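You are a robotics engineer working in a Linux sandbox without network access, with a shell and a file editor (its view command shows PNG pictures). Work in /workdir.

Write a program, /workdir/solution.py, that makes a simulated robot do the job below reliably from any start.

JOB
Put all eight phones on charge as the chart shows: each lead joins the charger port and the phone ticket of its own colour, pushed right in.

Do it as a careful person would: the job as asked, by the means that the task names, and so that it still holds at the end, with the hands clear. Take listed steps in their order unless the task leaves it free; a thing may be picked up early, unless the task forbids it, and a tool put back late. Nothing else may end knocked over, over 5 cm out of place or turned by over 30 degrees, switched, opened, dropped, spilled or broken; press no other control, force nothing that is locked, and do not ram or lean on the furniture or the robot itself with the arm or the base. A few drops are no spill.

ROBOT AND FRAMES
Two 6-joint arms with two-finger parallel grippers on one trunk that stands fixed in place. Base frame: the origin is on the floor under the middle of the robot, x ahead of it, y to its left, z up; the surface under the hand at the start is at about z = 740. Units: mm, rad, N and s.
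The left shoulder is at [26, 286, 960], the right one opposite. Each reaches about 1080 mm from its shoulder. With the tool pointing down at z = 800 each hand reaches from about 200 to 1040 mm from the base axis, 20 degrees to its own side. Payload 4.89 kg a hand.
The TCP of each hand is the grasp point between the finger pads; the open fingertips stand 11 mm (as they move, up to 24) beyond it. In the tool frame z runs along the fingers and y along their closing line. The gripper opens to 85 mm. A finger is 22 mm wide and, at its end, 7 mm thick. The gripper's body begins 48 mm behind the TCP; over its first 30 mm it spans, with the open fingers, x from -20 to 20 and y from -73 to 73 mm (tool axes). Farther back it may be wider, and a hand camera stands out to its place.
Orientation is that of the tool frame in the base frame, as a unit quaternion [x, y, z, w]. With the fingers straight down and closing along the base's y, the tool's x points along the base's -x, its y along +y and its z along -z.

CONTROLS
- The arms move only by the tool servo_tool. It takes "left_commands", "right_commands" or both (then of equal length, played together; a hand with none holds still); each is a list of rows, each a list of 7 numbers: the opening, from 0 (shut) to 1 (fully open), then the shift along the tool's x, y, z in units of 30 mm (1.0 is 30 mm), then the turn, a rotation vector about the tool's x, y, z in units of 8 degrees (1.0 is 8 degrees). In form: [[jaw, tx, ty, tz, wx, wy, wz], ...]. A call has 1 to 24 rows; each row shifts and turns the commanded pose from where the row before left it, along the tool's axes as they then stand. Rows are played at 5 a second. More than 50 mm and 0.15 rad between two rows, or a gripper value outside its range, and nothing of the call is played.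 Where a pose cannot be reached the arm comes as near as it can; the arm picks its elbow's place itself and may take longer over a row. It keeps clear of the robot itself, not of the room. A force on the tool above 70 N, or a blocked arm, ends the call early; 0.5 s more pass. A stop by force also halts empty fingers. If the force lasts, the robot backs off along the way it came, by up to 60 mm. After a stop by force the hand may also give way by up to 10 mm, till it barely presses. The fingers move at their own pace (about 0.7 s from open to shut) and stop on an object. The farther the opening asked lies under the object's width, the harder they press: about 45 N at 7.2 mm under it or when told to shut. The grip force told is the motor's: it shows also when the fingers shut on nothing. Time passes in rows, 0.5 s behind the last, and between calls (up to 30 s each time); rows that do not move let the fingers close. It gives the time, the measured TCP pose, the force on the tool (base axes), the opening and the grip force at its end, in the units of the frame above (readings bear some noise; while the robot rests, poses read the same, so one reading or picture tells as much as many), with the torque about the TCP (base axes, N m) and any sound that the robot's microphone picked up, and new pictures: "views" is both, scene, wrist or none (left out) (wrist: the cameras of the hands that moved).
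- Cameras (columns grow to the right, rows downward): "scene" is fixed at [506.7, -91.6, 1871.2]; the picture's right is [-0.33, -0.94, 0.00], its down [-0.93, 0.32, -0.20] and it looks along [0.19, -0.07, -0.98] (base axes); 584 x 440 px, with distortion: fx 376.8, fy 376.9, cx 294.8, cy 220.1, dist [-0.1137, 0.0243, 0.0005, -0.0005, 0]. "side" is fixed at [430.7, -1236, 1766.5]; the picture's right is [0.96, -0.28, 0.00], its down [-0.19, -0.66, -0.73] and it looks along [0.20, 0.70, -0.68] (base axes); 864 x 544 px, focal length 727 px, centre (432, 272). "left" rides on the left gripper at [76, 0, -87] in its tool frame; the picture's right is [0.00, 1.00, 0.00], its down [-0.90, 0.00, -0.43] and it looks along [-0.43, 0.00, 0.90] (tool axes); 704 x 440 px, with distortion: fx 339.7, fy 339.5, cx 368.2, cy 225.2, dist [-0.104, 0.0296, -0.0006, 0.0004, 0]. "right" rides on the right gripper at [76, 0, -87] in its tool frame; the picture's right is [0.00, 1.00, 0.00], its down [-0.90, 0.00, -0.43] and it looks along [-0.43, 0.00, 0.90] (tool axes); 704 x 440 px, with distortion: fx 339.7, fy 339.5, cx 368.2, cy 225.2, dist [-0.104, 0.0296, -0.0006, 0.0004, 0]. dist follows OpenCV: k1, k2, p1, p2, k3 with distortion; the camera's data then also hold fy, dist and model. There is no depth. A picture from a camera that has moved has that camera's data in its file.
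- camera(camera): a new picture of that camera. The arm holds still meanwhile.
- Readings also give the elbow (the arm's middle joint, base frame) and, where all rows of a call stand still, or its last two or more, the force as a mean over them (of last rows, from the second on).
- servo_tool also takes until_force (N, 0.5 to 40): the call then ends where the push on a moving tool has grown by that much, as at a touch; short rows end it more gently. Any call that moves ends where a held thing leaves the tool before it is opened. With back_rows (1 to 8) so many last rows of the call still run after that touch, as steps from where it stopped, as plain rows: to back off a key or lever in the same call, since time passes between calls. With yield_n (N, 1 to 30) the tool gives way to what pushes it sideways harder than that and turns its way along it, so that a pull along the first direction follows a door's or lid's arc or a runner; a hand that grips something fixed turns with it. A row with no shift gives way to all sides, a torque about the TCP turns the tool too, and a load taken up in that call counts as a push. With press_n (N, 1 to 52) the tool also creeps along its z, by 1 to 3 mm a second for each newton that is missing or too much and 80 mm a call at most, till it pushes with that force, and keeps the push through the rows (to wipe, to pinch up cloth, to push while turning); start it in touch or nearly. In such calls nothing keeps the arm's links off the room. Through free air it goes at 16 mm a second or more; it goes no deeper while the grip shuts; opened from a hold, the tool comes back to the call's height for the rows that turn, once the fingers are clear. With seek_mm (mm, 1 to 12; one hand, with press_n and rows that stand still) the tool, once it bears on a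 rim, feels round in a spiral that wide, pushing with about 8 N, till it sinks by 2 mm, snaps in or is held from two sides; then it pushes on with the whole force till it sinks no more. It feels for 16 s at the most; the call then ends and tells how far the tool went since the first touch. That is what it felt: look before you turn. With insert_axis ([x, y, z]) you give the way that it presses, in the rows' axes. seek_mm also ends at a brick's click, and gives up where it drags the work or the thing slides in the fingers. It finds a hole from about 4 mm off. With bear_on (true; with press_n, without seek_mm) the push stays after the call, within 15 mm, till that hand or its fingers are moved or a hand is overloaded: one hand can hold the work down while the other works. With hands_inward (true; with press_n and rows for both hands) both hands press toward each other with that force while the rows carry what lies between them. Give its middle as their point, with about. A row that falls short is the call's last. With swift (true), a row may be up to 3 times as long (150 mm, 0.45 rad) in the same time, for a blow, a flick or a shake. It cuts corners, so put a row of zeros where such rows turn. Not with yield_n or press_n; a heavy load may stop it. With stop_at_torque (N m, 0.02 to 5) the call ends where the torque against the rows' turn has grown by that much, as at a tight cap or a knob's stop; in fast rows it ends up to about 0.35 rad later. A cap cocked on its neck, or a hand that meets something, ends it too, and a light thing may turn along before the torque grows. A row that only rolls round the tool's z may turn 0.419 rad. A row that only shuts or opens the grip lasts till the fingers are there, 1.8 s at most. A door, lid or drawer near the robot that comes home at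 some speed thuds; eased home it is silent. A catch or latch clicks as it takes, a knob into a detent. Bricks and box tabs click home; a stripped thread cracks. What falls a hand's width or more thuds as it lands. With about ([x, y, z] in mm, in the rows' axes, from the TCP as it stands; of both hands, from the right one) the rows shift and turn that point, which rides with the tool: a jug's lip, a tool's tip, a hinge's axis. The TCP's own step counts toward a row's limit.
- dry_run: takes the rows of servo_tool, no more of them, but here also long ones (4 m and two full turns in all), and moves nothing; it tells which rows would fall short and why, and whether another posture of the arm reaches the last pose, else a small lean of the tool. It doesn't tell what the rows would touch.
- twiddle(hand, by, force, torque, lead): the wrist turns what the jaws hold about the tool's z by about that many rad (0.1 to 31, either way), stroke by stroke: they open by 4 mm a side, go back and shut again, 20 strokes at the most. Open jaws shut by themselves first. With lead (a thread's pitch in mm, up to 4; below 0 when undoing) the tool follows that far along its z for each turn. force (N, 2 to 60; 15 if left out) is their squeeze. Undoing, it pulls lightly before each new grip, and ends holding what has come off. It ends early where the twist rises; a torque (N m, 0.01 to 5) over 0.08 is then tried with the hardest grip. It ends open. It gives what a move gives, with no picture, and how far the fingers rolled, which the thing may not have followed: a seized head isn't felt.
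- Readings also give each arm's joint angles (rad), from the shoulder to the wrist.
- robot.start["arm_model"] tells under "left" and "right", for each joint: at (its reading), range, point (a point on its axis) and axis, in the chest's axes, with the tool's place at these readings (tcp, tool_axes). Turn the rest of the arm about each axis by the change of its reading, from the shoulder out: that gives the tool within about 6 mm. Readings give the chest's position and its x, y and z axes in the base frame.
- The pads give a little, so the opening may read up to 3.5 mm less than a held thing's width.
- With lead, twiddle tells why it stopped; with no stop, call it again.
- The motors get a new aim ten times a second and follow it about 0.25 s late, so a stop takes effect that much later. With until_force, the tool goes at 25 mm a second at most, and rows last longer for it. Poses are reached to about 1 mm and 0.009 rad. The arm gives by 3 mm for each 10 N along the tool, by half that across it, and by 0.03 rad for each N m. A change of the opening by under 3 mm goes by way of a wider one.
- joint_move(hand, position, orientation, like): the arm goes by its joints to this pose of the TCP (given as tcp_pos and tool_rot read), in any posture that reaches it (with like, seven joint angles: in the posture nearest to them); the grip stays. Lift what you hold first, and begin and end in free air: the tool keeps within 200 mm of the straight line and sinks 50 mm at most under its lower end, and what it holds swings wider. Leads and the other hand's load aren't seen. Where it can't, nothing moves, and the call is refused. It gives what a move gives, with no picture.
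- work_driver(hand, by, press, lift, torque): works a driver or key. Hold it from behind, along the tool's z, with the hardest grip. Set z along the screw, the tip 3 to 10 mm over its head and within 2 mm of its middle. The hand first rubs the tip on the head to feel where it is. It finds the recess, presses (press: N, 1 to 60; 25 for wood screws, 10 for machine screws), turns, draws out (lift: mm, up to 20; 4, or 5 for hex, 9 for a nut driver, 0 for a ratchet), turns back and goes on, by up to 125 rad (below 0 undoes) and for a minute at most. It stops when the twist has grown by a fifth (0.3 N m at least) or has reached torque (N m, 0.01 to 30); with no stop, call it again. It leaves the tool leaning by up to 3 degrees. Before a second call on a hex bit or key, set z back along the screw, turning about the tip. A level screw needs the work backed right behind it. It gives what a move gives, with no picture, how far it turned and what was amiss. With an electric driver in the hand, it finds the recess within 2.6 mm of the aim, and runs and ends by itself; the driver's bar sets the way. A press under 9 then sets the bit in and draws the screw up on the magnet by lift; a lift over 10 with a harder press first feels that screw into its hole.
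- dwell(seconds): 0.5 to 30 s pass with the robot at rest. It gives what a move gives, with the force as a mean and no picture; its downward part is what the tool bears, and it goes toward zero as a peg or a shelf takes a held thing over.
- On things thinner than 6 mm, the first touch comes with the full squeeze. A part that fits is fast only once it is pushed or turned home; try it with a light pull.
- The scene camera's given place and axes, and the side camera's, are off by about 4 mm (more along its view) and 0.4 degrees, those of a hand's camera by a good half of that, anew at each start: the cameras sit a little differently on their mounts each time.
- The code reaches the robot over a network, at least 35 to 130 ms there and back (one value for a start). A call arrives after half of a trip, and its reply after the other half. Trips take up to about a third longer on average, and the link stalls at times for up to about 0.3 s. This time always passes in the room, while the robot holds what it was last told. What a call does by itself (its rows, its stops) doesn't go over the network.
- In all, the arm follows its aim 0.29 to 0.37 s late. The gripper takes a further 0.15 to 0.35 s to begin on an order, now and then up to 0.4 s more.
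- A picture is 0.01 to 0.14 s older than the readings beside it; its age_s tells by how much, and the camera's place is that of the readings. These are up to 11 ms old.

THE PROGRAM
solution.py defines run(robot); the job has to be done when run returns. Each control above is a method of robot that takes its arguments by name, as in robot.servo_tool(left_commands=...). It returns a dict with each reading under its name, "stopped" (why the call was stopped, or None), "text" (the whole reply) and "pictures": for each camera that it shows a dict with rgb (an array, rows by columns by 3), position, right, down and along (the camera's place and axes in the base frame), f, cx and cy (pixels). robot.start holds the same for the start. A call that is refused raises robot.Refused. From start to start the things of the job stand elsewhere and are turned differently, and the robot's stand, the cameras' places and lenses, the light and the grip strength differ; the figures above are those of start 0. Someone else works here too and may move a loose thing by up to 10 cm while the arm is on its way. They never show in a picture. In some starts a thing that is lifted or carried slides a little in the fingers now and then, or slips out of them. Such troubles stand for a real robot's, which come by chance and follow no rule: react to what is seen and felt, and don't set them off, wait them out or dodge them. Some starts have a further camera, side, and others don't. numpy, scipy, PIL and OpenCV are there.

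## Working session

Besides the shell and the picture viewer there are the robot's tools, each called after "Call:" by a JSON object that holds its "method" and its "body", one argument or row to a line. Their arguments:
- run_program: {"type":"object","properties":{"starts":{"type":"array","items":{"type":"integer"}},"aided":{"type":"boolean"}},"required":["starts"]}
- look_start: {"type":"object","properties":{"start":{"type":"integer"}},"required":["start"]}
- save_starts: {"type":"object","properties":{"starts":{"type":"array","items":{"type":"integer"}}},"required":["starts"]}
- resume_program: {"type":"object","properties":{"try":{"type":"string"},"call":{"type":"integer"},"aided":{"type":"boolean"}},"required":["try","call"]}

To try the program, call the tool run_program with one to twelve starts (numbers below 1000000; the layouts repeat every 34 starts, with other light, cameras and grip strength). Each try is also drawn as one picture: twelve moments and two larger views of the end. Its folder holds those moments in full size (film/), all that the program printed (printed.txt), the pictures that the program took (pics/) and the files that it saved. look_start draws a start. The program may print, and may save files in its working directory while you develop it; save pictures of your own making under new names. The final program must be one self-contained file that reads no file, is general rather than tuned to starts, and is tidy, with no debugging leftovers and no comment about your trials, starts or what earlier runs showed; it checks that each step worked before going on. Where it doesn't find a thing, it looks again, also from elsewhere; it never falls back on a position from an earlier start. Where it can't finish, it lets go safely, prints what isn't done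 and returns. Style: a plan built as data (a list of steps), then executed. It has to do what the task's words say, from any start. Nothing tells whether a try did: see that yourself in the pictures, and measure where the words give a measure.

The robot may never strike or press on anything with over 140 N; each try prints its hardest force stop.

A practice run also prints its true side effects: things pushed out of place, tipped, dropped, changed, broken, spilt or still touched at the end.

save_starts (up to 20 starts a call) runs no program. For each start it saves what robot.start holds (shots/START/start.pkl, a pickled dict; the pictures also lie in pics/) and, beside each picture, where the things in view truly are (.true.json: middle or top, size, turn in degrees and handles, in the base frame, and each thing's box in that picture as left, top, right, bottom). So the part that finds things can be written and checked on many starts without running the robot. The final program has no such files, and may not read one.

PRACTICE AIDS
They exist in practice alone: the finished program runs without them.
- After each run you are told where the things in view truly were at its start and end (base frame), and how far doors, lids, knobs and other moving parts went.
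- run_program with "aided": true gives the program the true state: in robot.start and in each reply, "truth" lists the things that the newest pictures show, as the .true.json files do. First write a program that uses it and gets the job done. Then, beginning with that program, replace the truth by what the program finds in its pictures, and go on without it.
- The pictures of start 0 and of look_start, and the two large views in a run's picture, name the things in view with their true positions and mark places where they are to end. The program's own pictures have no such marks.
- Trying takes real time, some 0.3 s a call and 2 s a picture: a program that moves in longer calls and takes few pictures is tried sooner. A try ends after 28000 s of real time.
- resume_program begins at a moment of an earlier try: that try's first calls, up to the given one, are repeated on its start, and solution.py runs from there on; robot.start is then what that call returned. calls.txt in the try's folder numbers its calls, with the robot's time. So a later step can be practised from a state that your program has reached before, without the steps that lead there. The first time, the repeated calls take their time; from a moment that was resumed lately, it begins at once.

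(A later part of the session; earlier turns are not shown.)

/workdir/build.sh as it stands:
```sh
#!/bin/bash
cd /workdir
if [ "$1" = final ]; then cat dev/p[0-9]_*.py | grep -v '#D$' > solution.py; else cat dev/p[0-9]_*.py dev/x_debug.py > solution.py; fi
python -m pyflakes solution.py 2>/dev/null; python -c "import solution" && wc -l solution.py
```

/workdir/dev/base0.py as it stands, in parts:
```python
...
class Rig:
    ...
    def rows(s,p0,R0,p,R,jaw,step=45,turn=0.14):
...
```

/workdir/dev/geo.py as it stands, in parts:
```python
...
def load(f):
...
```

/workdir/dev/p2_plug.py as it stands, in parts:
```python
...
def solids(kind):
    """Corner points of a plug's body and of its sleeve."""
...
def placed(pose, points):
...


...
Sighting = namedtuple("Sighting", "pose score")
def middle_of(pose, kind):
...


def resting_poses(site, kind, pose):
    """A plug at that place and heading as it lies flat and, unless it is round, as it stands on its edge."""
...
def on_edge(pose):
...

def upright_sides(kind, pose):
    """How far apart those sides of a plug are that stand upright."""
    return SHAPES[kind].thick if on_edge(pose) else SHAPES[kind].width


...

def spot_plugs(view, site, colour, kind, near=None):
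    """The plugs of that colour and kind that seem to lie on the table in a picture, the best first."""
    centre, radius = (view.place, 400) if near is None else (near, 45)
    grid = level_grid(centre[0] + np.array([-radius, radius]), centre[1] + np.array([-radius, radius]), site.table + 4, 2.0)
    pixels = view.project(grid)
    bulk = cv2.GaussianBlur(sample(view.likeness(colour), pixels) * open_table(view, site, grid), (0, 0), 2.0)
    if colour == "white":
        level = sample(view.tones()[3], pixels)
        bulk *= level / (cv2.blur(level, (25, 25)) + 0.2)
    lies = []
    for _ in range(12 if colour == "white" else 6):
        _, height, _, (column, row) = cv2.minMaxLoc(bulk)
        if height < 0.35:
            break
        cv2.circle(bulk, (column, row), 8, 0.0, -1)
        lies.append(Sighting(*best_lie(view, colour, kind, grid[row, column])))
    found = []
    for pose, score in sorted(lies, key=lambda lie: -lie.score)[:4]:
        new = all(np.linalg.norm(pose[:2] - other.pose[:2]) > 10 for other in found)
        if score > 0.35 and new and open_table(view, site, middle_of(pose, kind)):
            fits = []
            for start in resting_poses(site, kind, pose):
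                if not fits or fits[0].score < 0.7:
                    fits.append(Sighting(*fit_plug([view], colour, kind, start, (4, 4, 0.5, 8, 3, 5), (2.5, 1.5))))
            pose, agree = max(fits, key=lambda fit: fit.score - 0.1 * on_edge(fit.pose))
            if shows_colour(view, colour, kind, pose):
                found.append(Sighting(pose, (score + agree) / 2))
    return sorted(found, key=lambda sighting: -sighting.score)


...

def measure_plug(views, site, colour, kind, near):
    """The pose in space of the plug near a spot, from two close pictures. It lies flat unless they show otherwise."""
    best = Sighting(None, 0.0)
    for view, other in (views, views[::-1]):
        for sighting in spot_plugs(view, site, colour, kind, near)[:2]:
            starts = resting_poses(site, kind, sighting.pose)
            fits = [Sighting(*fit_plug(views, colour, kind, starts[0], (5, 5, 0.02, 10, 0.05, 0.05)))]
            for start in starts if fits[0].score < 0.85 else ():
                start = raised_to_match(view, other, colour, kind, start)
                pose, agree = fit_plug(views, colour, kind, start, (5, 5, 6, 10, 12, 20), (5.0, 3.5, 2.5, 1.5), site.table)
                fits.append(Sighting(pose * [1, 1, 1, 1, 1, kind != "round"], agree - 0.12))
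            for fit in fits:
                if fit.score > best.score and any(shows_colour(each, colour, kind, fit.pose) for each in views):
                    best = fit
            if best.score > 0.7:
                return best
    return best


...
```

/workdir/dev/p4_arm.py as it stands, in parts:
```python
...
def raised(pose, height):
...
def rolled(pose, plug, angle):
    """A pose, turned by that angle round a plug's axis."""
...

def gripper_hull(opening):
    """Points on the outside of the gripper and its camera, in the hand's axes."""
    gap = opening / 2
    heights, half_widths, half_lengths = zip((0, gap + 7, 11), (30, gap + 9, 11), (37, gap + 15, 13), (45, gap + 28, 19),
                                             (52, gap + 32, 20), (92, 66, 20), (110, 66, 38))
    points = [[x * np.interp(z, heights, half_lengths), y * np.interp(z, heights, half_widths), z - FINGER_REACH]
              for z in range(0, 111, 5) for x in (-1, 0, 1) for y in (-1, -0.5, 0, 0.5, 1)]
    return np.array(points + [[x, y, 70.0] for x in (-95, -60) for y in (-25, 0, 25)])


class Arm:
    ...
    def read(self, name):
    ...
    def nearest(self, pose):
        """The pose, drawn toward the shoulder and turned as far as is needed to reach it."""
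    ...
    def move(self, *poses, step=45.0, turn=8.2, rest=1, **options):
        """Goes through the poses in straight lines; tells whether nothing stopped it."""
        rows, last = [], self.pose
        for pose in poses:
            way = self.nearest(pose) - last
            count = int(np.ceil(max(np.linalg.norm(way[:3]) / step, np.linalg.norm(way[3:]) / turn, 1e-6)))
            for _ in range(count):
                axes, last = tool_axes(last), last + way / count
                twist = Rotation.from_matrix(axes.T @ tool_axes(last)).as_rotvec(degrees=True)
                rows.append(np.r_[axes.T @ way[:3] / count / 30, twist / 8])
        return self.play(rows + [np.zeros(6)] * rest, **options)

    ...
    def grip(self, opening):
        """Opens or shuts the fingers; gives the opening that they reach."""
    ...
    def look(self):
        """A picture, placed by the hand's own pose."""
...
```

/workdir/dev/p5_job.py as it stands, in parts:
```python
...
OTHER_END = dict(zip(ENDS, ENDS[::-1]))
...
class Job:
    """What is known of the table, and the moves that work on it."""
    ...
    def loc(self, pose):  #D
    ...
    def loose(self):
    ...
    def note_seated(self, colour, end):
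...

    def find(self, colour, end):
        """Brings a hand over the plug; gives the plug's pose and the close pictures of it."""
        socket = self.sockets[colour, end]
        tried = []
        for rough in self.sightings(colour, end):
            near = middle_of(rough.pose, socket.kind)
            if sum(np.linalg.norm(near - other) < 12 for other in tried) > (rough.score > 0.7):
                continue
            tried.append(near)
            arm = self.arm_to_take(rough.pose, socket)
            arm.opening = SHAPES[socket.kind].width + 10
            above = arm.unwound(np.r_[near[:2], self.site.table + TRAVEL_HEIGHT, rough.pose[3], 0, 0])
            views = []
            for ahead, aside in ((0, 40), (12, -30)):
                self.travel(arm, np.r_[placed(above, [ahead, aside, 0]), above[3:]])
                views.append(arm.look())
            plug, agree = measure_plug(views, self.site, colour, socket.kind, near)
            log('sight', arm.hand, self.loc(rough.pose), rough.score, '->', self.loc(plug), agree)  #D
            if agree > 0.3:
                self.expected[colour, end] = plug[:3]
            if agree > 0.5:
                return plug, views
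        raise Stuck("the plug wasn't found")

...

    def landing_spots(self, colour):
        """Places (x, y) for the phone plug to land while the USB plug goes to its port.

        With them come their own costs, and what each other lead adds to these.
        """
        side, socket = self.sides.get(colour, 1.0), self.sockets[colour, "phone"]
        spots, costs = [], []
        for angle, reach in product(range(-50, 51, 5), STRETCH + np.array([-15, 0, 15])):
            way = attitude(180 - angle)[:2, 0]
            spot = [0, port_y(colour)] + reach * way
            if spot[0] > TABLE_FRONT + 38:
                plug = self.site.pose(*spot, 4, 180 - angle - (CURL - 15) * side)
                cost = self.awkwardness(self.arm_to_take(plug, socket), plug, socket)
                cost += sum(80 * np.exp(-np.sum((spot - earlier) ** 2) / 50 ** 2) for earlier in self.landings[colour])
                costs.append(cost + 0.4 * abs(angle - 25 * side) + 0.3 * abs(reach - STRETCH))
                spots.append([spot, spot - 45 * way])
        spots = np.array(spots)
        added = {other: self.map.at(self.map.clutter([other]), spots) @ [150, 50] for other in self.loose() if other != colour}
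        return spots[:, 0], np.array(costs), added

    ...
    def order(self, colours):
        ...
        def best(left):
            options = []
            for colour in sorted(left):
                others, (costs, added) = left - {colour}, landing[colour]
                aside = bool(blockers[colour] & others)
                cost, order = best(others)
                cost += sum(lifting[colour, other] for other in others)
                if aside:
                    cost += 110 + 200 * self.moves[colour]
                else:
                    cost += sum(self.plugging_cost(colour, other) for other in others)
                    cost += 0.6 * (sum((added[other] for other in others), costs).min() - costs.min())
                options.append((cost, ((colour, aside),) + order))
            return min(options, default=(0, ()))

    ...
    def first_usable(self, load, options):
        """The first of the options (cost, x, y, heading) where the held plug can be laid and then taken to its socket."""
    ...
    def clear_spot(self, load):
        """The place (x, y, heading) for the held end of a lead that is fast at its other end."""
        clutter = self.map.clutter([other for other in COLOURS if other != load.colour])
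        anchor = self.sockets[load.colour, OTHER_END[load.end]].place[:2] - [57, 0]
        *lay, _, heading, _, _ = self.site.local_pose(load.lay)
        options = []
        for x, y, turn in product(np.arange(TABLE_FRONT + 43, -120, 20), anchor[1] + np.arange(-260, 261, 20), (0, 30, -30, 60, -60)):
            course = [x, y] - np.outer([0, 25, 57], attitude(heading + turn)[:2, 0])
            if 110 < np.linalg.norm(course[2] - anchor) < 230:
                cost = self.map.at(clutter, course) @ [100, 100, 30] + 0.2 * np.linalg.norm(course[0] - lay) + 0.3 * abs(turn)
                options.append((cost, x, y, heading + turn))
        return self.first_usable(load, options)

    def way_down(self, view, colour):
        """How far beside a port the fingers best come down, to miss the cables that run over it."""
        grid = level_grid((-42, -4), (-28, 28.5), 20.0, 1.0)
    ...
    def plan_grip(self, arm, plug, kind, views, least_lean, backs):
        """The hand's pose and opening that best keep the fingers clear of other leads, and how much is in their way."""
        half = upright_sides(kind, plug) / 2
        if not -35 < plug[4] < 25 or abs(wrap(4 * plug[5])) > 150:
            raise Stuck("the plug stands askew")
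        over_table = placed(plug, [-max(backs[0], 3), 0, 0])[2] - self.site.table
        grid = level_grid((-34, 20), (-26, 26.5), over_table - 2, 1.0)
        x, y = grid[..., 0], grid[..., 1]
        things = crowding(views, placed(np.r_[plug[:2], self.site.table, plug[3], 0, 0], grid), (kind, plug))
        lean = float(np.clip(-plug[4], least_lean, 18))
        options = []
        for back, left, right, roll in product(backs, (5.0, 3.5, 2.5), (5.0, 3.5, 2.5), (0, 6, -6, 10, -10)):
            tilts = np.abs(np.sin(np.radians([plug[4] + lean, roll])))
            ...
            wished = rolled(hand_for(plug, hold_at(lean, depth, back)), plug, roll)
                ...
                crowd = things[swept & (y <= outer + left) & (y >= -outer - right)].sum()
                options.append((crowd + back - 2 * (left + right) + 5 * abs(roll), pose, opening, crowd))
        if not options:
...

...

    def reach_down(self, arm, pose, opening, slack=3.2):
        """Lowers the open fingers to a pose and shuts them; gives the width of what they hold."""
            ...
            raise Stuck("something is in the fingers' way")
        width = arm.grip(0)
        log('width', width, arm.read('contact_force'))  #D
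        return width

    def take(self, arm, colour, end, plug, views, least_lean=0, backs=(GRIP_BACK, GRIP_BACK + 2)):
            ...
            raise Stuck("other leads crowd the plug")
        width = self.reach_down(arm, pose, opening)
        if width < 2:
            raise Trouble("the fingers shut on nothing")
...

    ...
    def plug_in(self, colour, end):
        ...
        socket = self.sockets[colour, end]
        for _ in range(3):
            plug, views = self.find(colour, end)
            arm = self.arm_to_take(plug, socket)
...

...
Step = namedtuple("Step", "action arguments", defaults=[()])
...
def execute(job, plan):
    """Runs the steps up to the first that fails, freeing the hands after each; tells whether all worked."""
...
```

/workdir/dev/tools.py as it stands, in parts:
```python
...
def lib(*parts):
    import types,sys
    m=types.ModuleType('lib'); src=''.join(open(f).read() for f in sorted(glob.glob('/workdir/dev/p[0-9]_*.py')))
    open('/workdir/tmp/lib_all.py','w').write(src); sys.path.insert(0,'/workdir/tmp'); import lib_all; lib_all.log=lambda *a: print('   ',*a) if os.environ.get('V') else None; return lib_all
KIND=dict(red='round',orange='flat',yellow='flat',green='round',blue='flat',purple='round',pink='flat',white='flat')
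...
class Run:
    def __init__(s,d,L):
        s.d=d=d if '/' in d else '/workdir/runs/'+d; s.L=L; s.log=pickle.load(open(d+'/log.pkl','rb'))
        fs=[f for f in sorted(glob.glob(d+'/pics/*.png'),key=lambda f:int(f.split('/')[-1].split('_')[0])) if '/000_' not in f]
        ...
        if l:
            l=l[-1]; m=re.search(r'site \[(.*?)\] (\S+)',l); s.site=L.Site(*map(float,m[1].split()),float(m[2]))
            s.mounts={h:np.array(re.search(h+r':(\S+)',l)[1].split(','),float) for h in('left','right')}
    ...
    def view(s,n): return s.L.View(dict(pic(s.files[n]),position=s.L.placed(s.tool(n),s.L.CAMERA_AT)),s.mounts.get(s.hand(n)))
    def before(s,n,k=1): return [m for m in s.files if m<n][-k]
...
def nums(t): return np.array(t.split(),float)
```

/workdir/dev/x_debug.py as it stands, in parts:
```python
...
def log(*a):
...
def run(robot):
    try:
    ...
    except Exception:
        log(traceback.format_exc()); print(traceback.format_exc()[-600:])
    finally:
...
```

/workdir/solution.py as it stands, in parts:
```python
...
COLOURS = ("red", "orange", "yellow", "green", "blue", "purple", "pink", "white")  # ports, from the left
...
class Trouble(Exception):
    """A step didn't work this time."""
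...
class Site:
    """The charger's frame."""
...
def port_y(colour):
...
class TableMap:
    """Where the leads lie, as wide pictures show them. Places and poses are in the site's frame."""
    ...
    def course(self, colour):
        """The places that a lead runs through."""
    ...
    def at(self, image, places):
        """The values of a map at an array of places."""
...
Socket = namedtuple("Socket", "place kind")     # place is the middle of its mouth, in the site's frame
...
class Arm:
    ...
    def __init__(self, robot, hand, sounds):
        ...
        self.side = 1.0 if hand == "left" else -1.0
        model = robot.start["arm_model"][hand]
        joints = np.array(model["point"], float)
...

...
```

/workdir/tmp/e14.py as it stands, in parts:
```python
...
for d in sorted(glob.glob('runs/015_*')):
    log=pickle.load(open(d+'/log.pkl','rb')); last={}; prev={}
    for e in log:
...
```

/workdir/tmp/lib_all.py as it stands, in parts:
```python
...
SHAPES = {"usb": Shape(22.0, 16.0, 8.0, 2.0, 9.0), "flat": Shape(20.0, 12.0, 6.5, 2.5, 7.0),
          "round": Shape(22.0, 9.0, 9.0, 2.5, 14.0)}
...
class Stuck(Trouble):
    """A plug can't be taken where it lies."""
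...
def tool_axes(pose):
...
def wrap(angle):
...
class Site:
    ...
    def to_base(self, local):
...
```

View /workdir/tmp/a.png

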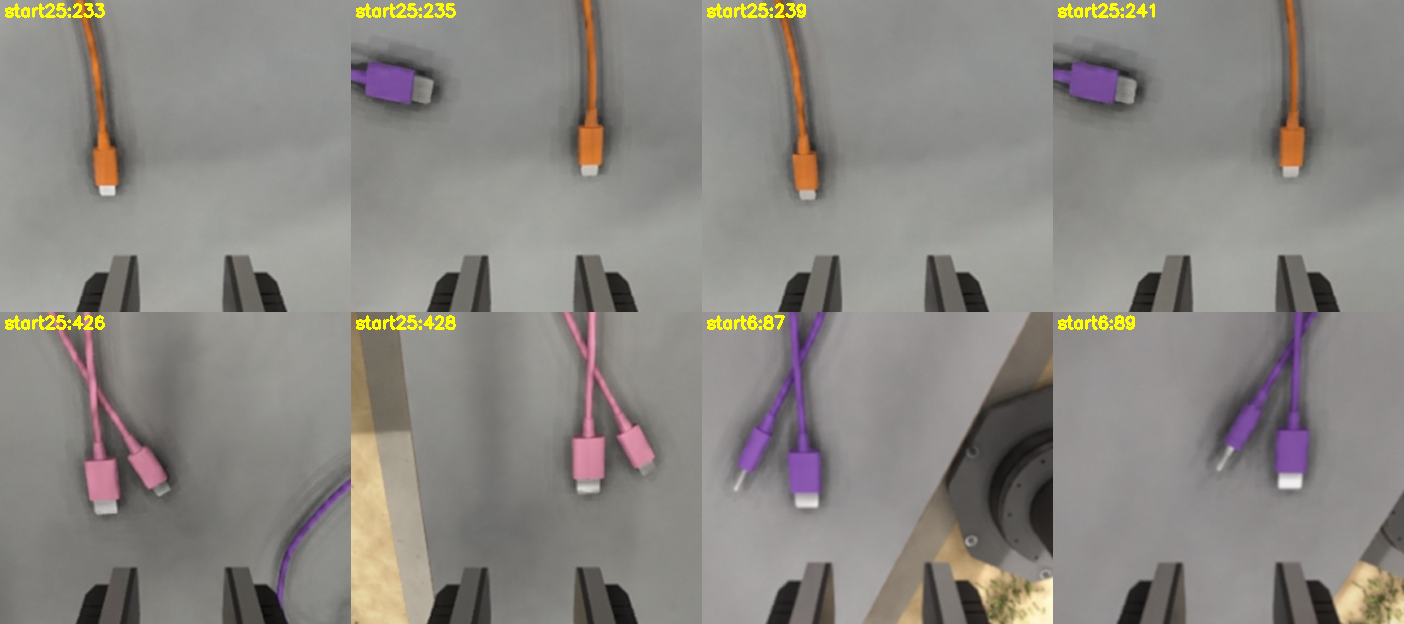

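```bash
cd /workdir; cat > tmp/ed.py <<'EOF'
def ed(path, *pairs):
    path='/workdir/dev/'+path; s=open(path).read()
    for old,new in zip(pairs[::2],pairs[1::2]):
        assert s.count(old)==1,(s.count(old),old)
        s=s.replace(old,new)
    open(path,'w').write(s)
EOF
python - <<'EOF'
import sys; sys.path.insert(0,'tmp')
from ed import ed
ed('p4_arm.py','''        rows, last = [], self.pose
        for pose in poses:
            way = self.nearest(pose) - last
            count = int(np.ceil(max(np.linalg.norm(way[:3]) / step, np.linalg.norm(way[3:]) / turn, 1e-6)))
            for _ in range(count):
                axes, last = tool_axes(last), last + way / count
                twist = Rotation.from_matrix(axes.T @ tool_axes(last)).as_rotvec(degrees=True)
                rows.append(np.r_[axes.T @ way[:3] / count / 30, twist / 8])
''','''        way, rows = [self.pose], []
        for pose in poses:
            for between in steps_between(way[-1], self.nearest(pose), step, turn):
                way += steps_between(way[-1], self.nearest(between), 49.0, 8.4)
        for start, end in zip(way, way[1:]):
            axes = tool_axes(start)
            twist = Rotation.from_matrix(axes.T @ tool_axes(end)).as_rotvec(degrees=True)
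            rows.append(np.r_[axes.T @ (end - start)[:3] / 30, twist / 8])
''','''"""Goes through the poses in straight lines; tells whether nothing stopped it."""''','''"""Goes through the poses, in lines as straight as its reach allows; tells whether nothing stopped it."""''',
'''def gripper_hull(opening):''','''def steps_between(start, end, step, turn):
    way = end - start
    count = int(np.ceil(max(np.linalg.norm(way[:3]) / step, np.linalg.norm(way[3:]) / turn, 1e-6)))
    return [start + way * (index + 1) / count for index in range(count)]


def gripper_hull(opening):''')
ed('p2_plug.py','''def upright_sides(kind, pose):''','''def tilt_of(pose):
    """How far a plug is rolled from lying flat, or from standing on its edge."""
    return wrap(2 * pose[5] - 180 * on_edge(pose)) / 2


def upright_sides(kind, pose):''')
ed('p5_job.py','''            if agree > 0.3:
                self.expected''','''            if agree > 0.3 and self.is_other_end(views, colour, end, Sighting(plug, agree)):
                continue
            if agree > 0.3:
                self.expected''',
'''    def find(self, colour, end):''','''    def is_other_end(self, views, colour, end, sighting):
        """Whether the lead's other plug explains a sighting better."""
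        if sighting.score > 0.85 or colour not in self.loose():
            return False
        kind, middle = self.sockets[colour, OTHER_END[end]].kind, middle_of(sighting.pose, self.sockets[colour, end].kind)
        other = measure_plug(views, self.site, colour, kind, middle, 8)
        log('rival', self.loc(other.pose), other.score)  #D
        return other.score > sighting.score and np.linalg.norm((middle_of(other.pose, kind) - middle)[:2]) < 8

    def find(self, colour, end):''',
'''        if not -35 < plug[4] < 25 or abs(wrap(4 * plug[5])) > 150:
            raise Stuck("the plug stands askew")
''','''        if not -35 < plug[4] < 25:
            raise Stuck("the plug stands askew")
''',
'''        options = []
        for back, left, right, roll in product(backs, (5.0, 3.5, 2.5), (5.0, 3.5, 2.5), (0, 6, -6, 10, -10)):
''','''        best_roll, options = float(np.clip(tilt_of(plug) / (4 if on_edge(plug) else 2), -20, 20)), []
        for back, left, right, roll in product(backs, (5.0, 3.5, 2.5), (5.0, 3.5, 2.5), best_roll + np.array([0, 6, -6, 10, -10])):
''',
'''5 * abs(roll), pose''','''5 * abs(roll - best_roll), pose''',
'''    def reach_down(self, arm, pose, opening, slack=3.2):''','''    def reach_down(self, arm, pose, opening, slack=3.2, shut_to=0):''',
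'''        width = arm.grip(0)
        log('width', width, arm.read('contact_force'))  #D
        return width
''','''        width = arm.grip(shut_to)
        log('width', width, arm.read('contact_force'))  #D
        return width

    def take_tilted(self, arm, kind, plug, pose, opening):
        """Presses a tilted plug flat on the table in a light grip, and grips it so; gives its new pose and the width."""
        self.reach_down(arm, pose, opening, shut_to=SHAPES[kind].width - 1.5)
        level = rolled(arm.pose, plug, -arm.pose[5])
        arm.move(level, turn=3, rest=0)
        arm.look()  #D
        log('unrolled', arm.read('grip_width'), arm.read('grip_force'), self.loc(arm.pose))  #D
        arm.move(raised(level, -14), step=1.5, until_force=20)
        log('pressed', arm.read('grip_width'), arm.read('grip_force'), arm.read('contact_force'), self.loc(arm.pose))  #D
        return resting_poses(self.site, kind, plug)[0], arm.grip(0)
''',
'''        width = self.reach_down(arm, pose, opening)
        if width < 2:''','''        on_table = placed(plug, solids(kind)[0])[:, 2].min() < self.site.table + 1.5 and abs(plug[4]) < 10
        if on_table and not on_edge(plug) and abs(tilt_of(plug)) > 9:
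            plug, width = self.take_tilted(arm, kind, plug, pose, opening)
            log('width', width, arm.read('contact_force'), self.loc(arm.pose))  #D
        else:
            width = self.reach_down(arm, pose, opening)
        if width < 2:''')
ed('p2_plug.py','''def spot_plugs(view, site, colour, kind, near=None):''','''def spot_plugs(view, site, colour, kind, near=None, radius=400):''',
'''    centre, radius = (view.place, 400) if near is None else (near, 45)
''','''    centre = view.place if near is None else near
''',
'''def measure_plug(views, site, colour, kind, near):''','''def measure_plug(views, site, colour, kind, near, radius=45):''',
'''spot_plugs(view, site, colour, kind, near)[:2]''','''spot_plugs(view, site, colour, kind, near, radius)[:2]''')
EOF
cat > tmp/e23.py <<'EOF'
import sys,time; sys.path.insert(0,'/workdir/tmp')
from e20 import *
# all charger sightings with score<0.85 in the runs: does the rival test reject them?
for d in sorted(glob.glob('runs/017_*')):
    R=Run(d,L); step=None
    for l in R.lines:
        w=l.split()
        if ' == ' in l: step=w[5:]
        if len(w)>4 and w[4]=='sight' and 'None' not in l and step[2:]==['charger'] and 0.3<float(w[-1])<0.86:
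            n=int(w[1][1:]); views=[R.view(R.before(n)),R.view(n)]; c=step[1]
            s=nums(re.findall(r'\[(.*?)\]',l)[1]); pose=np.r_[R.site.to_base(s[:3]-[0,0,30]),s[3:]]; mid=middle_of(pose,'usb')
            a=measure_plug(views,R.site,c,'usb',mid); o=measure_plug(views,R.site,c,KIND[c],mid,8)
            print(d[5:],n,c,'usb roll %.0f %s now %.2f'%(s[5],w[-1],a.score),'| rival %.2f'%o.score,None if o.pose is None else (o.pose[5].round(),np.linalg.norm((middle_of(o.pose,KIND[c])-mid)[:2]).round()),'REJECT' if o.score>a.score else '')
EOF
python tmp/e23.py
```

```text
017_start0 439 yellow usb roll -0 0.81 now 0.82 | rival 0.45 (np.float64(-0.0), np.float64(3.0)) 
017_start15 92 pink usb roll 91 0.65 now 0.65 | rival 0.53 (np.float64(64.0), np.float64(0.0)) 
017_start15 246 red usb roll 92 0.61 now 0.62 | rival 0.71 (np.float64(-0.0), np.float64(2.0)) REJECT
017_start15 268 yellow usb roll 0 0.76 now 0.76 | rival 0.34 (np.float64(-0.0), np.float64(3.0)) 
017_start15 309 white usb roll -2 0.70 now 0.70 | rival 0.55 (np.float64(-0.0), np.float64(2.0)) 
017_start15 409 red usb roll 94 0.58 now 0.57 | rival 0.71 (np.float64(-0.0), np.float64(2.0)) REJECT
017_start16 159 white usb roll 0 0.80 now 0.80 | rival 0.56 (np.float64(-0.0), np.float64(2.0)) 
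017_start16 750 yellow usb roll -0 0.85 now 0.84 | rival 0.37 (np.float64(-0.0), np.float64(3.0)) 
017_start21 36 pink usb roll -0 0.82 now 0.83 | rival 0.49 (np.float64(0.0), np.float64(3.0)) 
017_start21 292 pink usb roll -0 0.82 now 0.83 | rival 0.40 (np.float64(-0.0), np.float64(3.0)) 
017_start21 415 pink usb roll -4 0.78 now 0.79 | rival 0.40 (np.float64(-0.0), np.float64(3.0)) 
017_start25 235 orange usb roll -0 0.48 now 0.47 | rival 0.86 (np.float64(-0.0), np.float64(2.0)) REJECT
017_start25 241 orange usb roll 77 0.53 now 0.52 | rival 0.87 (np.float64(-0.0), np.float64(4.0)) REJECT
017_start25 262 yellow usb roll -0 0.85 now 0.86 | rival 0.48 (np.float64(0.0), np.float64(3.0)) 
017_start25 346 white usb roll 0 0.74 now 0.74 | rival 0.39 (np.float64(0.0), np.float64(2.0)) 
017_start25 428 pink usb roll 0 0.78 now 0.78 | rival 0.41 (np.float64(-5.0), np.float64(2.0)) 
017_start25 475 orange usb roll 104 0.49 now 0.49 | rival 0.86 (np.float64(-0.0), np.float64(4.0)) REJECT
017_start25 483 orange usb roll -0 0.80 now 0.79 | rival 0.40 (np.float64(0.0), np.float64(3.0)) 
017_start25 526 pink usb roll -0 0.78 now 0.77 | rival 0.46 (np.float64(0.0), np.float64(3.0)) 
017_start27 161 white usb roll 0 0.65 now 0.65 | rival 0.43 (np.float64(-0.0), np.float64(2.0)) 
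017_start27 332 orange usb roll -3 0.85 now 0.86 | rival 0.40 (np.float64(-0.0), np.float64(3.0)) 
017_start27 424 yellow usb roll -0 0.81 now 0.78 | rival 0.42 (np.float64(-0.0), np.float64(2.0)) 
017_start3 219 white usb roll 32 0.61 now 0.61 | rival 0.44 (np.float64(114.0), np.float64(30.0)) 
017_start3 424 orange usb roll 33 0.84 now 0.84 | rival 0.37 (np.float64(15.0), np.float64(3.0)) 
017_start3 477 orange usb roll 32 0.85 now 0.86 | rival 0.33 (np.float64(0.0), np.float64(4.0)) 
017_start3 499 yellow usb roll -0 0.81 now 0.77 | rival 0.42 (np.float64(0.0), np.float64(3.0)) 
017_start3 547 orange usb roll 34 0.80 now 0.82 | rival 0.34 (np.float64(91.0), np.float64(3.0)) 
017_start3 600 orange usb roll 36 0.85 now 0.86 | rival 0.35 (np.float64(0.0), np.float64(4.0)) 
017_start3 653 orange usb roll 36 0.82 now 0.80 | rival 0.37 (np.float64(22.0), np.float64(3.0)) 
017_start3 754 orange usb roll 34 0.85 now 0.85 | rival 0.37 (np.float64(-0.0), np.float64(2.0)) 
017_start30 64 yellow usb roll -0 0.71 now 0.71 | rival 0.42 (np.float64(0.0), np.float64(3.0)) 
017_start30 119 pink usb roll -0 0.84 now 0.84 | rival 0.44 (np.float64(-0.0), np.float64(3.0)) 
017_start30 374 yellow usb roll -4 0.74 now 0.73 | rival 0.37 (np.float64(0.0), np.float64(3.0)) 
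017_start30 416 white usb roll -0 0.74 now 0.76 | rival 0.38 (np.float64(0.0), np.float64(2.0)) 
017_start31 263 pink usb roll -4 0.79 now 0.80 | rival 0.39 (np.float64(0.0), np.float64(3.0)) 
017_start6 62 pink usb roll 0 0.72 now 0.73 | rival 0.41 (np.float64(-0.0), np.float64(2.0)) 
017_start6 355 pink usb roll -0 0.80 now 0.80 | rival 0.41 (np.float64(0.0), np.float64(3.0)) 
017_start9 86 purple usb roll 0 0.76 now 0.82 | rival 0.41 (np.float64(0.0), np.float64(3.0)) 
017_start9 113 white usb roll -0 0.72 now 0.72 | rival 0.46 (np.float64(-0.0), np.float64(2.0)) 
017_start9 318 purple usb roll 0 0.82 now 0.82 | rival 0.38 (np.float64(-0.0), np.float64(3.0)) 
017_start9 443 white usb roll -6 0.74 now 0.73 | rival 0.43 (np.float64(-0.0), np.float64(3.0)) 
```

```bash
cd /workdir; sed -n 1,30p dev/x_edge.py; cat mk.sh; grep -n " == \| phone " runs/017_start3/log.txt | head -22 | cut -c1-150;  grep -n " == " runs/017_start16/log.txt | sed -n 10,16p
```

```text
def about_axis(plug_point, pose, roll):
    """The hand pose rolled to that angle about the line through a point along the heading."""
    off = (plug_point - pose[:3]) @ attitude(*pose[3:])
    ang = np.r_[pose[3:5], roll]
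    return np.r_[plug_point - attitude(*ang) @ off, ang]

def rolled_move(arm, point, roll, lift=0.0, **o):
    p = arm.pose; n = max(1, int(abs(roll - p[5]) / 8) + 1)
    return arm.move(*[raised(about_axis(point, p, p[5] + (roll - p[5]) * (i + 1) / n), lift * (i + 1) / n) for i in range(n)], **o)

def edge_grip(job, colour, end, back=12.0):
    arm, plug, views = job.find(colour, end)
    log('EDGE', job.loc(plug))
    if not on_edge(plug): return None, plug, None
    kind = job.sockets[colour, end].kind
    axis = placed(plug, [-back, 0, 0])
    pose = np.r_[axis[:2], job.site.table + SHAPES[kind].width / 2 - 2.5 + FINGER_REACH, plug[3], 0, 0]
    w = job.reach_down(arm, pose, SHAPES[kind].thick + 10)
    arm.look()
    return arm, plug, axis

def topple(job, colour, end, sign, twist=0):
    arm, plug, axis = edge_grip(job, colour, end)
    if arm is None: return True
    if twist:
        arm.go(raised(arm.pose, 110)); a = axis + 110 * UP
        rolled_move(arm, a, sign * twist); log('twisted', arm.pose, arm.reading['stopped']); arm.look(); job.robot.dwell(seconds=8)
        rolled_move(arm, a, sign * 46); arm.move(raised(arm.pose, -100), step=25)
#!/bin/bash
cd /workdir; cat dev/p[0-9]_*.py dev/$1 dev/x_debug.py > solution.py; python -c "import solution" && wc -l solution.py
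1:   0 p0       0s    0r == locate_charger
2:   0 p0       0s    1r == measure_sockets
4:  18 p18     27s   53r phone red [(0.92, 'round', [80.0, 194.3, 43.3])]
5:  18 p18     27s   55r phone orange [(1.19, 'flat', [79.8, 269.3, 40.3]), (0.27, 'round', [83.4, -6.3, 43.3])]
6:  18 p18     27s   57r phone yellow [(1.9, 'flat', [79.8, 119.2, 40.3])]
7:  18 p18     27s   59r phone green [(1.71, 'round', [79.8, -43.8, 43.3])]
8:  18 p18     27s   60r phone blue [(2.3, 'flat', [79.8, 31.0, 40.3])]
9:  18 p18     27s   62r phone purple [(1.62, 'round', [80.0, -194.0, 43.3])]
10:  18 p18     27s   64r phone pink [(1.72, 'flat', [79.6, -118.8, 40.3])]
11:  18 p18     27s   68r phone white [(2.63, 'flat', [79.7, -269.2, 40.3])]
12:  18 p18     27s   68r == survey_leads
15:  31 p31     52s  161r == set_aside orange charger
21:  45 p35    104s  252r == survey_leads
24:  58 p58    122s  355r == set_aside yellow charger
30:  72 p62    175s  450r == survey_leads
33:  85 p85    197s  567r == plug_in pink charger
45: 108 p104   260s  682r == plug_in pink phone
57: 130 p126   296s  771r == plug_in green charger
69: 152 p148   335s  862r == plug_in green phone
81: 174 p170   372s  952r == plug_in blue charger
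92: 195 p191   409s 1049r == plug_in blue phone
102: 215 p211   444s 1122r == plug_in white charger
42: 113 p113   289s  789r == plug_in pink charger
53: 135 p131   357s  902r == plug_in pink phone
63: 155 p151   391s  976r == plug_in white charger
75: 177 p173   432s 1079r == plug_in white phone
88: 210 p198   496s 1195r == survey_leads
91: 223 p223   515s 1257r == plug_in white phone
108: 268 p259   614s 1464r == survey_leads
```

```bash
cd /workdir; python - <<'EOF'
import sys; sys.path.insert(0,'tmp')
from ed import ed
ed('p5_job.py','''        on_table = placed(plug, solids(kind)[0])[:, 2].min() < self.site.table + 1.5 and abs(plug[4]) < 10
        if on_table and not on_edge(plug) and abs(tilt_of(plug)) > 9:
            plug, width = self.take_tilted(arm, kind, plug, pose, opening)
            log('width', width, arm.read('contact_force'), self.loc(arm.pose))  #D
        else:
            width = self.reach_down(arm, pose, opening)
        if width < 2:
            raise Trouble("the fingers shut on nothing")
        if not -1.5 < width - upright_sides(kind, plug) < (3.9 if bold and kind == "round" else 1.1):
''','''        lowest = placed(plug, solids(kind)[0])[:, 2].min() - self.site.table
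        may_level = lowest < 1.5 and abs(plug[4]) < 10 and not on_edge(plug) and kind != "round"
        if may_level and abs(tilt_of(plug)) > 9:
            plug, width = self.take_tilted(arm, kind, plug, pose, opening)
        else:
            width = self.reach_down(arm, pose, opening)
            if may_level and 0.7 < width - SHAPES[kind].width < 2.4:
                arm.grip(opening)
                plug, width = self.take_tilted(arm, kind, plug, raised(pose, 3.2), opening)
        log('taken', width, arm.read('contact_force'), self.loc(arm.pose))  #D
        if width < 2:
            raise Trouble("the fingers shut on nothing")
        if not -1.5 < width - upright_sides(kind, plug) < (3.9 if kind == "round" and (bold or crowd < 10) else 1.1):
''',
'''                cost = self.map.at(clutter, course) @ [100, 100, 30] + 0.2 * np.linalg.norm(course[0] - lay) + 0.3 * abs(turn)
                options.append((cost, x, y, heading + turn))
        return self.first_usable(load, options)
''','''                cost = self.map.at(clutter, course) @ [100, 100, 30] + 0.2 * np.linalg.norm(course[0] - lay) + 0.3 * abs(turn)
                options.append((cost + self.staleness(load.colour, course[0]), x, y, heading + turn))
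        place = self.first_usable(load, options)
        self.landings[load.colour].append(np.array(place[:2]))
        return place
''',
'''                cost += sum(80 * np.exp(-np.sum((spot - earlier) ** 2) / 50 ** 2) for earlier in self.landings[colour])
                costs.append(cost + 0.4''','''                costs.append(cost + self.staleness(colour, spot) + 0.4''',
'''    def landing_spots(self, colour):''','''    def staleness(self, colour, spot):
        """What speaks against a spot where that lead's phone plug has lain before."""
        return sum(80 * np.exp(-np.sum((spot - earlier) ** 2) / 50 ** 2) for earlier in self.landings[colour])

    def landing_spots(self, colour):''',
'''        for _ in range(3):
            plug, views = self.find''','''        for _ in range(4):
            plug, views = self.find''')
EOF
cat > tmp/resume.py <<'EOF'
# resume.py "017/3:45:survey_leads;plug_in orange charger;END" ...  -> solution.py that goes on from those moments
import sys,re,pickle,glob,json; sys.path.insert(0,'/workdir/dev')
import numpy as np
states={}
for a in sys.argv[1:]:
    r,n,*steps=a.split(':'); n=int(n); d='/workdir/runs/'+r.replace('/','_start'); S=dict(phones={},seated=set(),sides={},moves={},steps=[s.split() for s in ''.join(steps).split(';') if s])
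    log=pickle.load(open(d+'/log.pkl','rb'))
    for l in open(d+'/log.txt'):
        w=l.split()
        if len(w)<5 or not w[0].isdigit(): continue
        if int(w[0])>n: break
        if w[4]=='site':
            m=re.search(r'site \[(.*?)\] (\S+)',l); S['site']=[*map(float,m[1].split()),float(m[2])]
            S['mounts']={h:list(map(float,re.search(h+r':(\S+)',l)[1].split(','))) for h in('left','right')}
        if w[4]=='phone': S['phones'][w[5]]=max(eval(l[l.index('['):]))[1:]
        if w[4]=='==': step=w[5:]
        if w[4]=='survey':
            for c,v in re.findall(r'(\w+):(\S+)',l): S['sides'].setdefault(c,float(v.split(',')[-1]))
        if w[4] in('push','enter') and 'snap' in l: S['seated'].add((step[1],step[2] if len(step)>2 else 'charger'))
    for m in range(n):
        if 'time' in log[m] and log[m]['call']!='camera': t=log[m]['time']
    st=pickle.load(open('/workdir/shots/%d/start.pkl'%(int(r.split('/')[1])%34),'rb'))
    S['model']=json.loads(json.dumps(st['arm_model'],default=lambda x:np.asarray(x).tolist()))
    S['last']={k:np.asarray(v).tolist() for e in log[:n] for k,v in e.items() if k.startswith(('left_','right_','chest'))}
    states[t]=S; print(a,t,sorted(S['seated']))
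src=''.join(open(f).read() for f in sorted(glob.glob('/workdir/dev/p[0-9]_*.py')))
src+='''
STATES=%r
_init=Job.__init__
def _resume(self, robot):
    t=min(STATES,key=lambda t:abs(t-robot.start.get('time',0))); S=STATES[t]
    robot.start={**S['last'],'arm_model':S['model'],**robot.start}
    _init(self, robot)
    self.site=Site(*S['site']); self.map=TableMap(self.site); self.sides=S['sides']
    for arm in self.arms: arm.mount=np.array(S['mounts'][arm.hand])
    for c in COLOURS:
        self.sockets[c,'charger']=Socket(np.array([0.,port_y(c),0]),'usb'); self.sockets[c,'phone']=Socket(np.array(S['phones'][c][1]),S['phones'][c][0])
    for p in S['seated']: self.note_seated(*p)
    for w in S['steps']:
        if w==['END']: raise SystemError('end of the experiment')
        execute(self,[Step(getattr(Job,w[0]),tuple(w[1:]))])
Job.__init__=_resume
'''%states
src+=open('/workdir/dev/x_debug.py').read().replace("print(traceback.format_exc()[-600:])","print(traceback.format_exc()[-(600 if 'end of the exp' not in traceback.format_exc() else 25):])")
open('/workdir/solution.py','w').write(src)
EOF
python tmp/resume.py "017/3:45:survey_leads;set_aside orange charger;survey_leads;free_lead orange;survey_leads;set_aside orange charger;survey_leads;plug_in orange charger;plug_in orange phone;END" "017/16:177:survey_leads;plug_in white phone;plug_in white phone;END"; python -c "import solution"
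```

```text
017/3:45:survey_leads;set_aside orange charger;survey_leads;free_lead orange;survey_leads;set_aside orange charger;survey_leads;plug_in orange charger;plug_in orange phone;END 103.9 []
017/16:177:survey_leads;plug_in white phone;plug_in white phone;END 431.7 [('pink', 'charger'), ('pink', 'phone'), ('white', 'charger')]
```

Call:
{"method": "resume_program", "body": {
  "try": "017_start3",
  "call": 45
}}

```text
start 3: the program ran to its end; ended at 440 s after 150 calls; force stops 0; side effects: none; picture: runs/018_start3/film.png
truly, at the start (base frame, mm): orange lead middle [758.0, -71.0, 756.0]; orange usb plug middle [723.0, 7.0, 744.0], turned 39.0 degrees; orange phone plug middle [751.0, 29.0, 743.0], turned 39.0 degrees; red lead middle [685.0, 215.0, 742.0]; red usb plug middle [728.0, 306.0, 744.0], turned -36.0 degrees; red phone plug middle [759.0, 287.0, 744.0], turned -36.0 degrees; yellow lead middle [746.0, -323.0, 742.0]; yellow usb plug middle [701.0, -405.0, 744.0], turned 146.0 degrees; yellow phone plug middle [731.0, -425.0, 743.0], turned 146.0 degrees; blue lead middle [550.0, 149.0, 742.0]; blue usb plug middle [520.0, 245.0, 744.0], turned 7.0 degrees; blue phone plug middle [555.0, 249.0, 743.0], turned 7.0 degrees; green lead middle [768.0, -469.0, 743.0]; green usb plug middle [794.0, -529.0, 744.0], turned 171.0 degrees; green phone plug middle [830.0, -537.0, 744.0], turned 171.0 degrees; pink lead middle [628.0, -177.0, 742.0]
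truly, at the end (base frame, mm): orange lead middle [663.0, 351.0, 745.0]; orange usb plug middle [588.0, 451.0, 748.0], turned 72.0 degrees; orange phone plug middle [784.0, 370.0, 747.0], turned -35.0 degrees; red lead middle [685.0, 215.0, 742.0]; red usb plug middle [728.0, 306.0, 744.0], turned -36.0 degrees; red phone plug middle [759.0, 287.0, 744.0], turned -36.0 degrees; yellow lead middle [746.0, -323.0, 742.0]; yellow usb plug middle [701.0, -405.0, 744.0], turned 146.0 degrees; yellow phone plug middle [731.0, -425.0, 743.0], turned 146.0 degrees; blue lead middle [550.0, 149.0, 742.0]; blue usb plug middle [520.0, 245.0, 744.0], turned 7.0 degrees; blue phone plug middle [555.0, 249.0, 743.0], turned 7.0 degrees; green lead middle [768.0, -469.0, 743.0]; green usb plug middle [794.0, -529.0, 744.0], turned 171.0 degrees; green phone plug middle [830.0, -537.0, 744.0], turned 171.0 degrees; pink lead middle [628.0, -177.0, 742.0]
plug_in orange charger: the pink lead lies where its loop will be
plug_in orange phone: the pink lead lies where its loop will be
r: end of the experiment

troubles 2 real 799 cpu 90
```

Call:
{"method": "resume_program", "body": {
  "try": "017_start16",
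  "call": 177
}}

```text
start 16: the program ran to its end; ended at 587 s after 73 calls; force stops 0; side effects: none; picture: runs/019_start16/film.png
truly, at the start (base frame, mm): orange lead middle [792.0, -54.0, 742.0]; orange usb plug middle [770.0, 45.0, 744.0], turned 2.0 degrees; orange phone plug middle [806.0, 46.0, 743.0], turned 2.0 degrees; red lead middle [717.0, 74.0, 742.0]; red usb plug middle [717.0, 177.0, 744.0], turned -28.0 degrees; red phone plug middle [750.0, 162.0, 744.0], turned -28.0 degrees; yellow lead middle [775.0, -286.0, 742.0]; yellow usb plug middle [732.0, -377.0, 744.0], turned 165.0 degrees; yellow phone plug middle [766.0, -386.0, 743.0], turned 165.0 degrees; blue lead middle [654.0, 113.0, 742.0]; blue usb plug middle [582.0, 184.0, 744.0], turned 35.0 degrees; blue phone plug middle [612.0, 205.0, 743.0], turned 35.0 degrees; green lead middle [682.0, -536.0, 742.0]; green usb plug middle [705.0, -637.0, 744.0], turned -142.0 degrees; green phone plug middle [735.0, -617.0, 744.0], turned -142.0 degrees; pink lead middle [642.0, -266.0, 742.0]
truly, at the end (base frame, mm): orange lead middle [771.0, 273.0, 743.0]; orange usb plug middle [816.0, 403.0, 745.0], turned -25.0 degrees; orange phone plug middle [871.0, 181.0, 743.0], turned -124.0 degrees; red lead middle [717.0, 74.0, 742.0]; red usb plug middle [717.0, 177.0, 744.0], turned -28.0 degrees; red phone plug middle [750.0, 162.0, 744.0], turned -28.0 degrees; yellow lead middle [726.0, -729.0, 743.0]; yellow usb plug middle [845.0, -668.0, 745.0], turned -53.0 degrees; yellow phone plug middle [630.0, -635.0, 743.0], turned 35.0 degrees; blue lead middle [654.0, 113.0, 742.0]; blue usb plug middle [582.0, 184.0, 744.0], turned 35.0 degrees; blue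 phone plug middle [612.0, 205.0, 743.0], turned 35.0 degrees; green lead middle [721.0, -607.0, 743.0]; green usb plug middle [842.0, -546.0, 745.0], turned -44.0 degrees; green phone plug middle [618.0, -522.0, 744.0], turned 57.0 degrees; pink lead middle [790.0, -256.0, 769.0]
plug_in white phone: the plug wasn't found
r: end of the experiment

troubles 1 real 324 cpu 42
```

```bash
cd /workdir; A=1 W=170 python tmp/tr.py 018/3 019/16
```

```text
##### runs/018_start3
p0 == survey_leads
p13 == set_aside orange charger
p18 sight left [47 589 4 26 0 1] 0.91 -> [46 588 4 27 -8 7] 0.82
p18 rival [48 585 3 21 0 0] 0.39
p18 grip left [31 578 25 27 0 3] 26.00 0.00
p18 width 17.90 
p18 width 16.80 
p27 unrolled [16] [10] [30 581 29 27 0 0]
p27 pressed [16] [7] [0 0 3] [31 581 24 27 0 0]
p27 taken 16.10 [0 0 2] [31 581 24 27 0 0]
p27 place [25 570 15] 12.04
p27 == survey_leads
p49 == free_lead orange
p56 pinch left [-28 564 24 -26 0 0] 14.00 cost 16.38 0.16 595
p56 width 2.40 
p56 place [25 550 0] 12.34
p56 == survey_leads
p79 == set_aside orange charger
p84 sight left [38 568 4 20 0 0] 0.86 -> [37 567 7 22 -1 33] 0.88
p84 grip left [23 554 29 21 0 17] 26.00 0.00
p84 width 17.80 
p89 unrolled [17] [14] [21 560 30 22 0 0]
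p89 pressed [16] [7] [-5 0 15] [21 560 24 22 0 0]
p89 taken 16.30 [-4 0 15] [21 560 24 22 0 0]
p89 place [25 570 15] 11.78
p89 == survey_leads
p111 == plug_in orange charger
p116 sight left [27 568 4 7 0 1] 0.89 -> [26 567 6 9 -4 30] 0.84
p116 rival [27 564 3 3 0 0] 0.35
p116 grip left [9 559 29 8 0 15] 26.00 0.00
p116 width 17.60 
p121 unrolled [17] [13] [8 566 29 9 0 0]
p121 pressed [16] [8] [-4 1 17] [8 565 24 8 0 0]
p121 taken 16.40 [-3 1 17] [8 565 24 8 0 0]
p126 place [25 550 0] 11.04
p126 TROUBLE the pink lead lies where its loop will be
p126 == plug_in orange phone
p138 sight left [-187 559 3 -108 0 0] 0.95 -> [-188 558 3 -110 0 0] 0.97
p138 grip left [-182 574 24 -110 0 0] 22.00 0.00
p138 width 12.20 
p138 taken 12.20 [0 0 0] [-182 575 24 -110 0 0]
p144 place [25 550 0] 11.06
p144 TROUBLE the pink lead lies where its loop will be
p144 Traceback (most recent call last):
  File "solution.py", line 1792, in run
  File "solution.py", line 1732, in run
    job = Job(robot)
  File "solution.py", line 1757, in _resume
    if w==['END']: raise SystemError('end of the experiment')
SystemError: end of the experiment
##### runs/019_start16
p0 == survey_leads
p14 == plug_in white phone
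p20 sight right [-171 -199 8 -81 0 87] 0.71 -> [-171 -199 10 -79 11 94] 0.69
p20 grip right [-175 -178 26 -79 11 1] 16.50 0.00
p20 width 6.90 
p20 taken 6.90 [0 0 0] [-175 -178 27 -79 11 1]
p20 place [-220 -117 -79] 19.12
p35 sight right [-225 -126 7 -106 0 81] 0.77 -> [-226 -126 8 -106 5 83] 0.72
p35 grip left [-226 -130 26 -106 5 -1] 16.50 0.00
p35 width 6.90 
p35 taken 6.90 [0 0 0] [-226 -130 27 -106 5 -1]
p46 meet [0 0 1 0 0 0] True
p46 width 
p53 hold [0 0 0] [0 0 0] 0.45
      push -1.05S
p57 == plug_in white phone
p69 sight right [220 -427 3 -81 0 0] 0.48 -> None 0.00
p73 TROUBLE the plug wasn't found
p73 Traceback (most recent call last):
  File "solution.py", line 1792, in run
  File "solution.py", line 1732, in run
    job = Job(robot)
  File "solution.py", line 1757, in _resume
    if w==['END']: raise SystemError('end of the experiment')
SystemError: end of the experiment
```

```bash
cd /workdir; ./build.sh
```

```text
1782 solution.py
```

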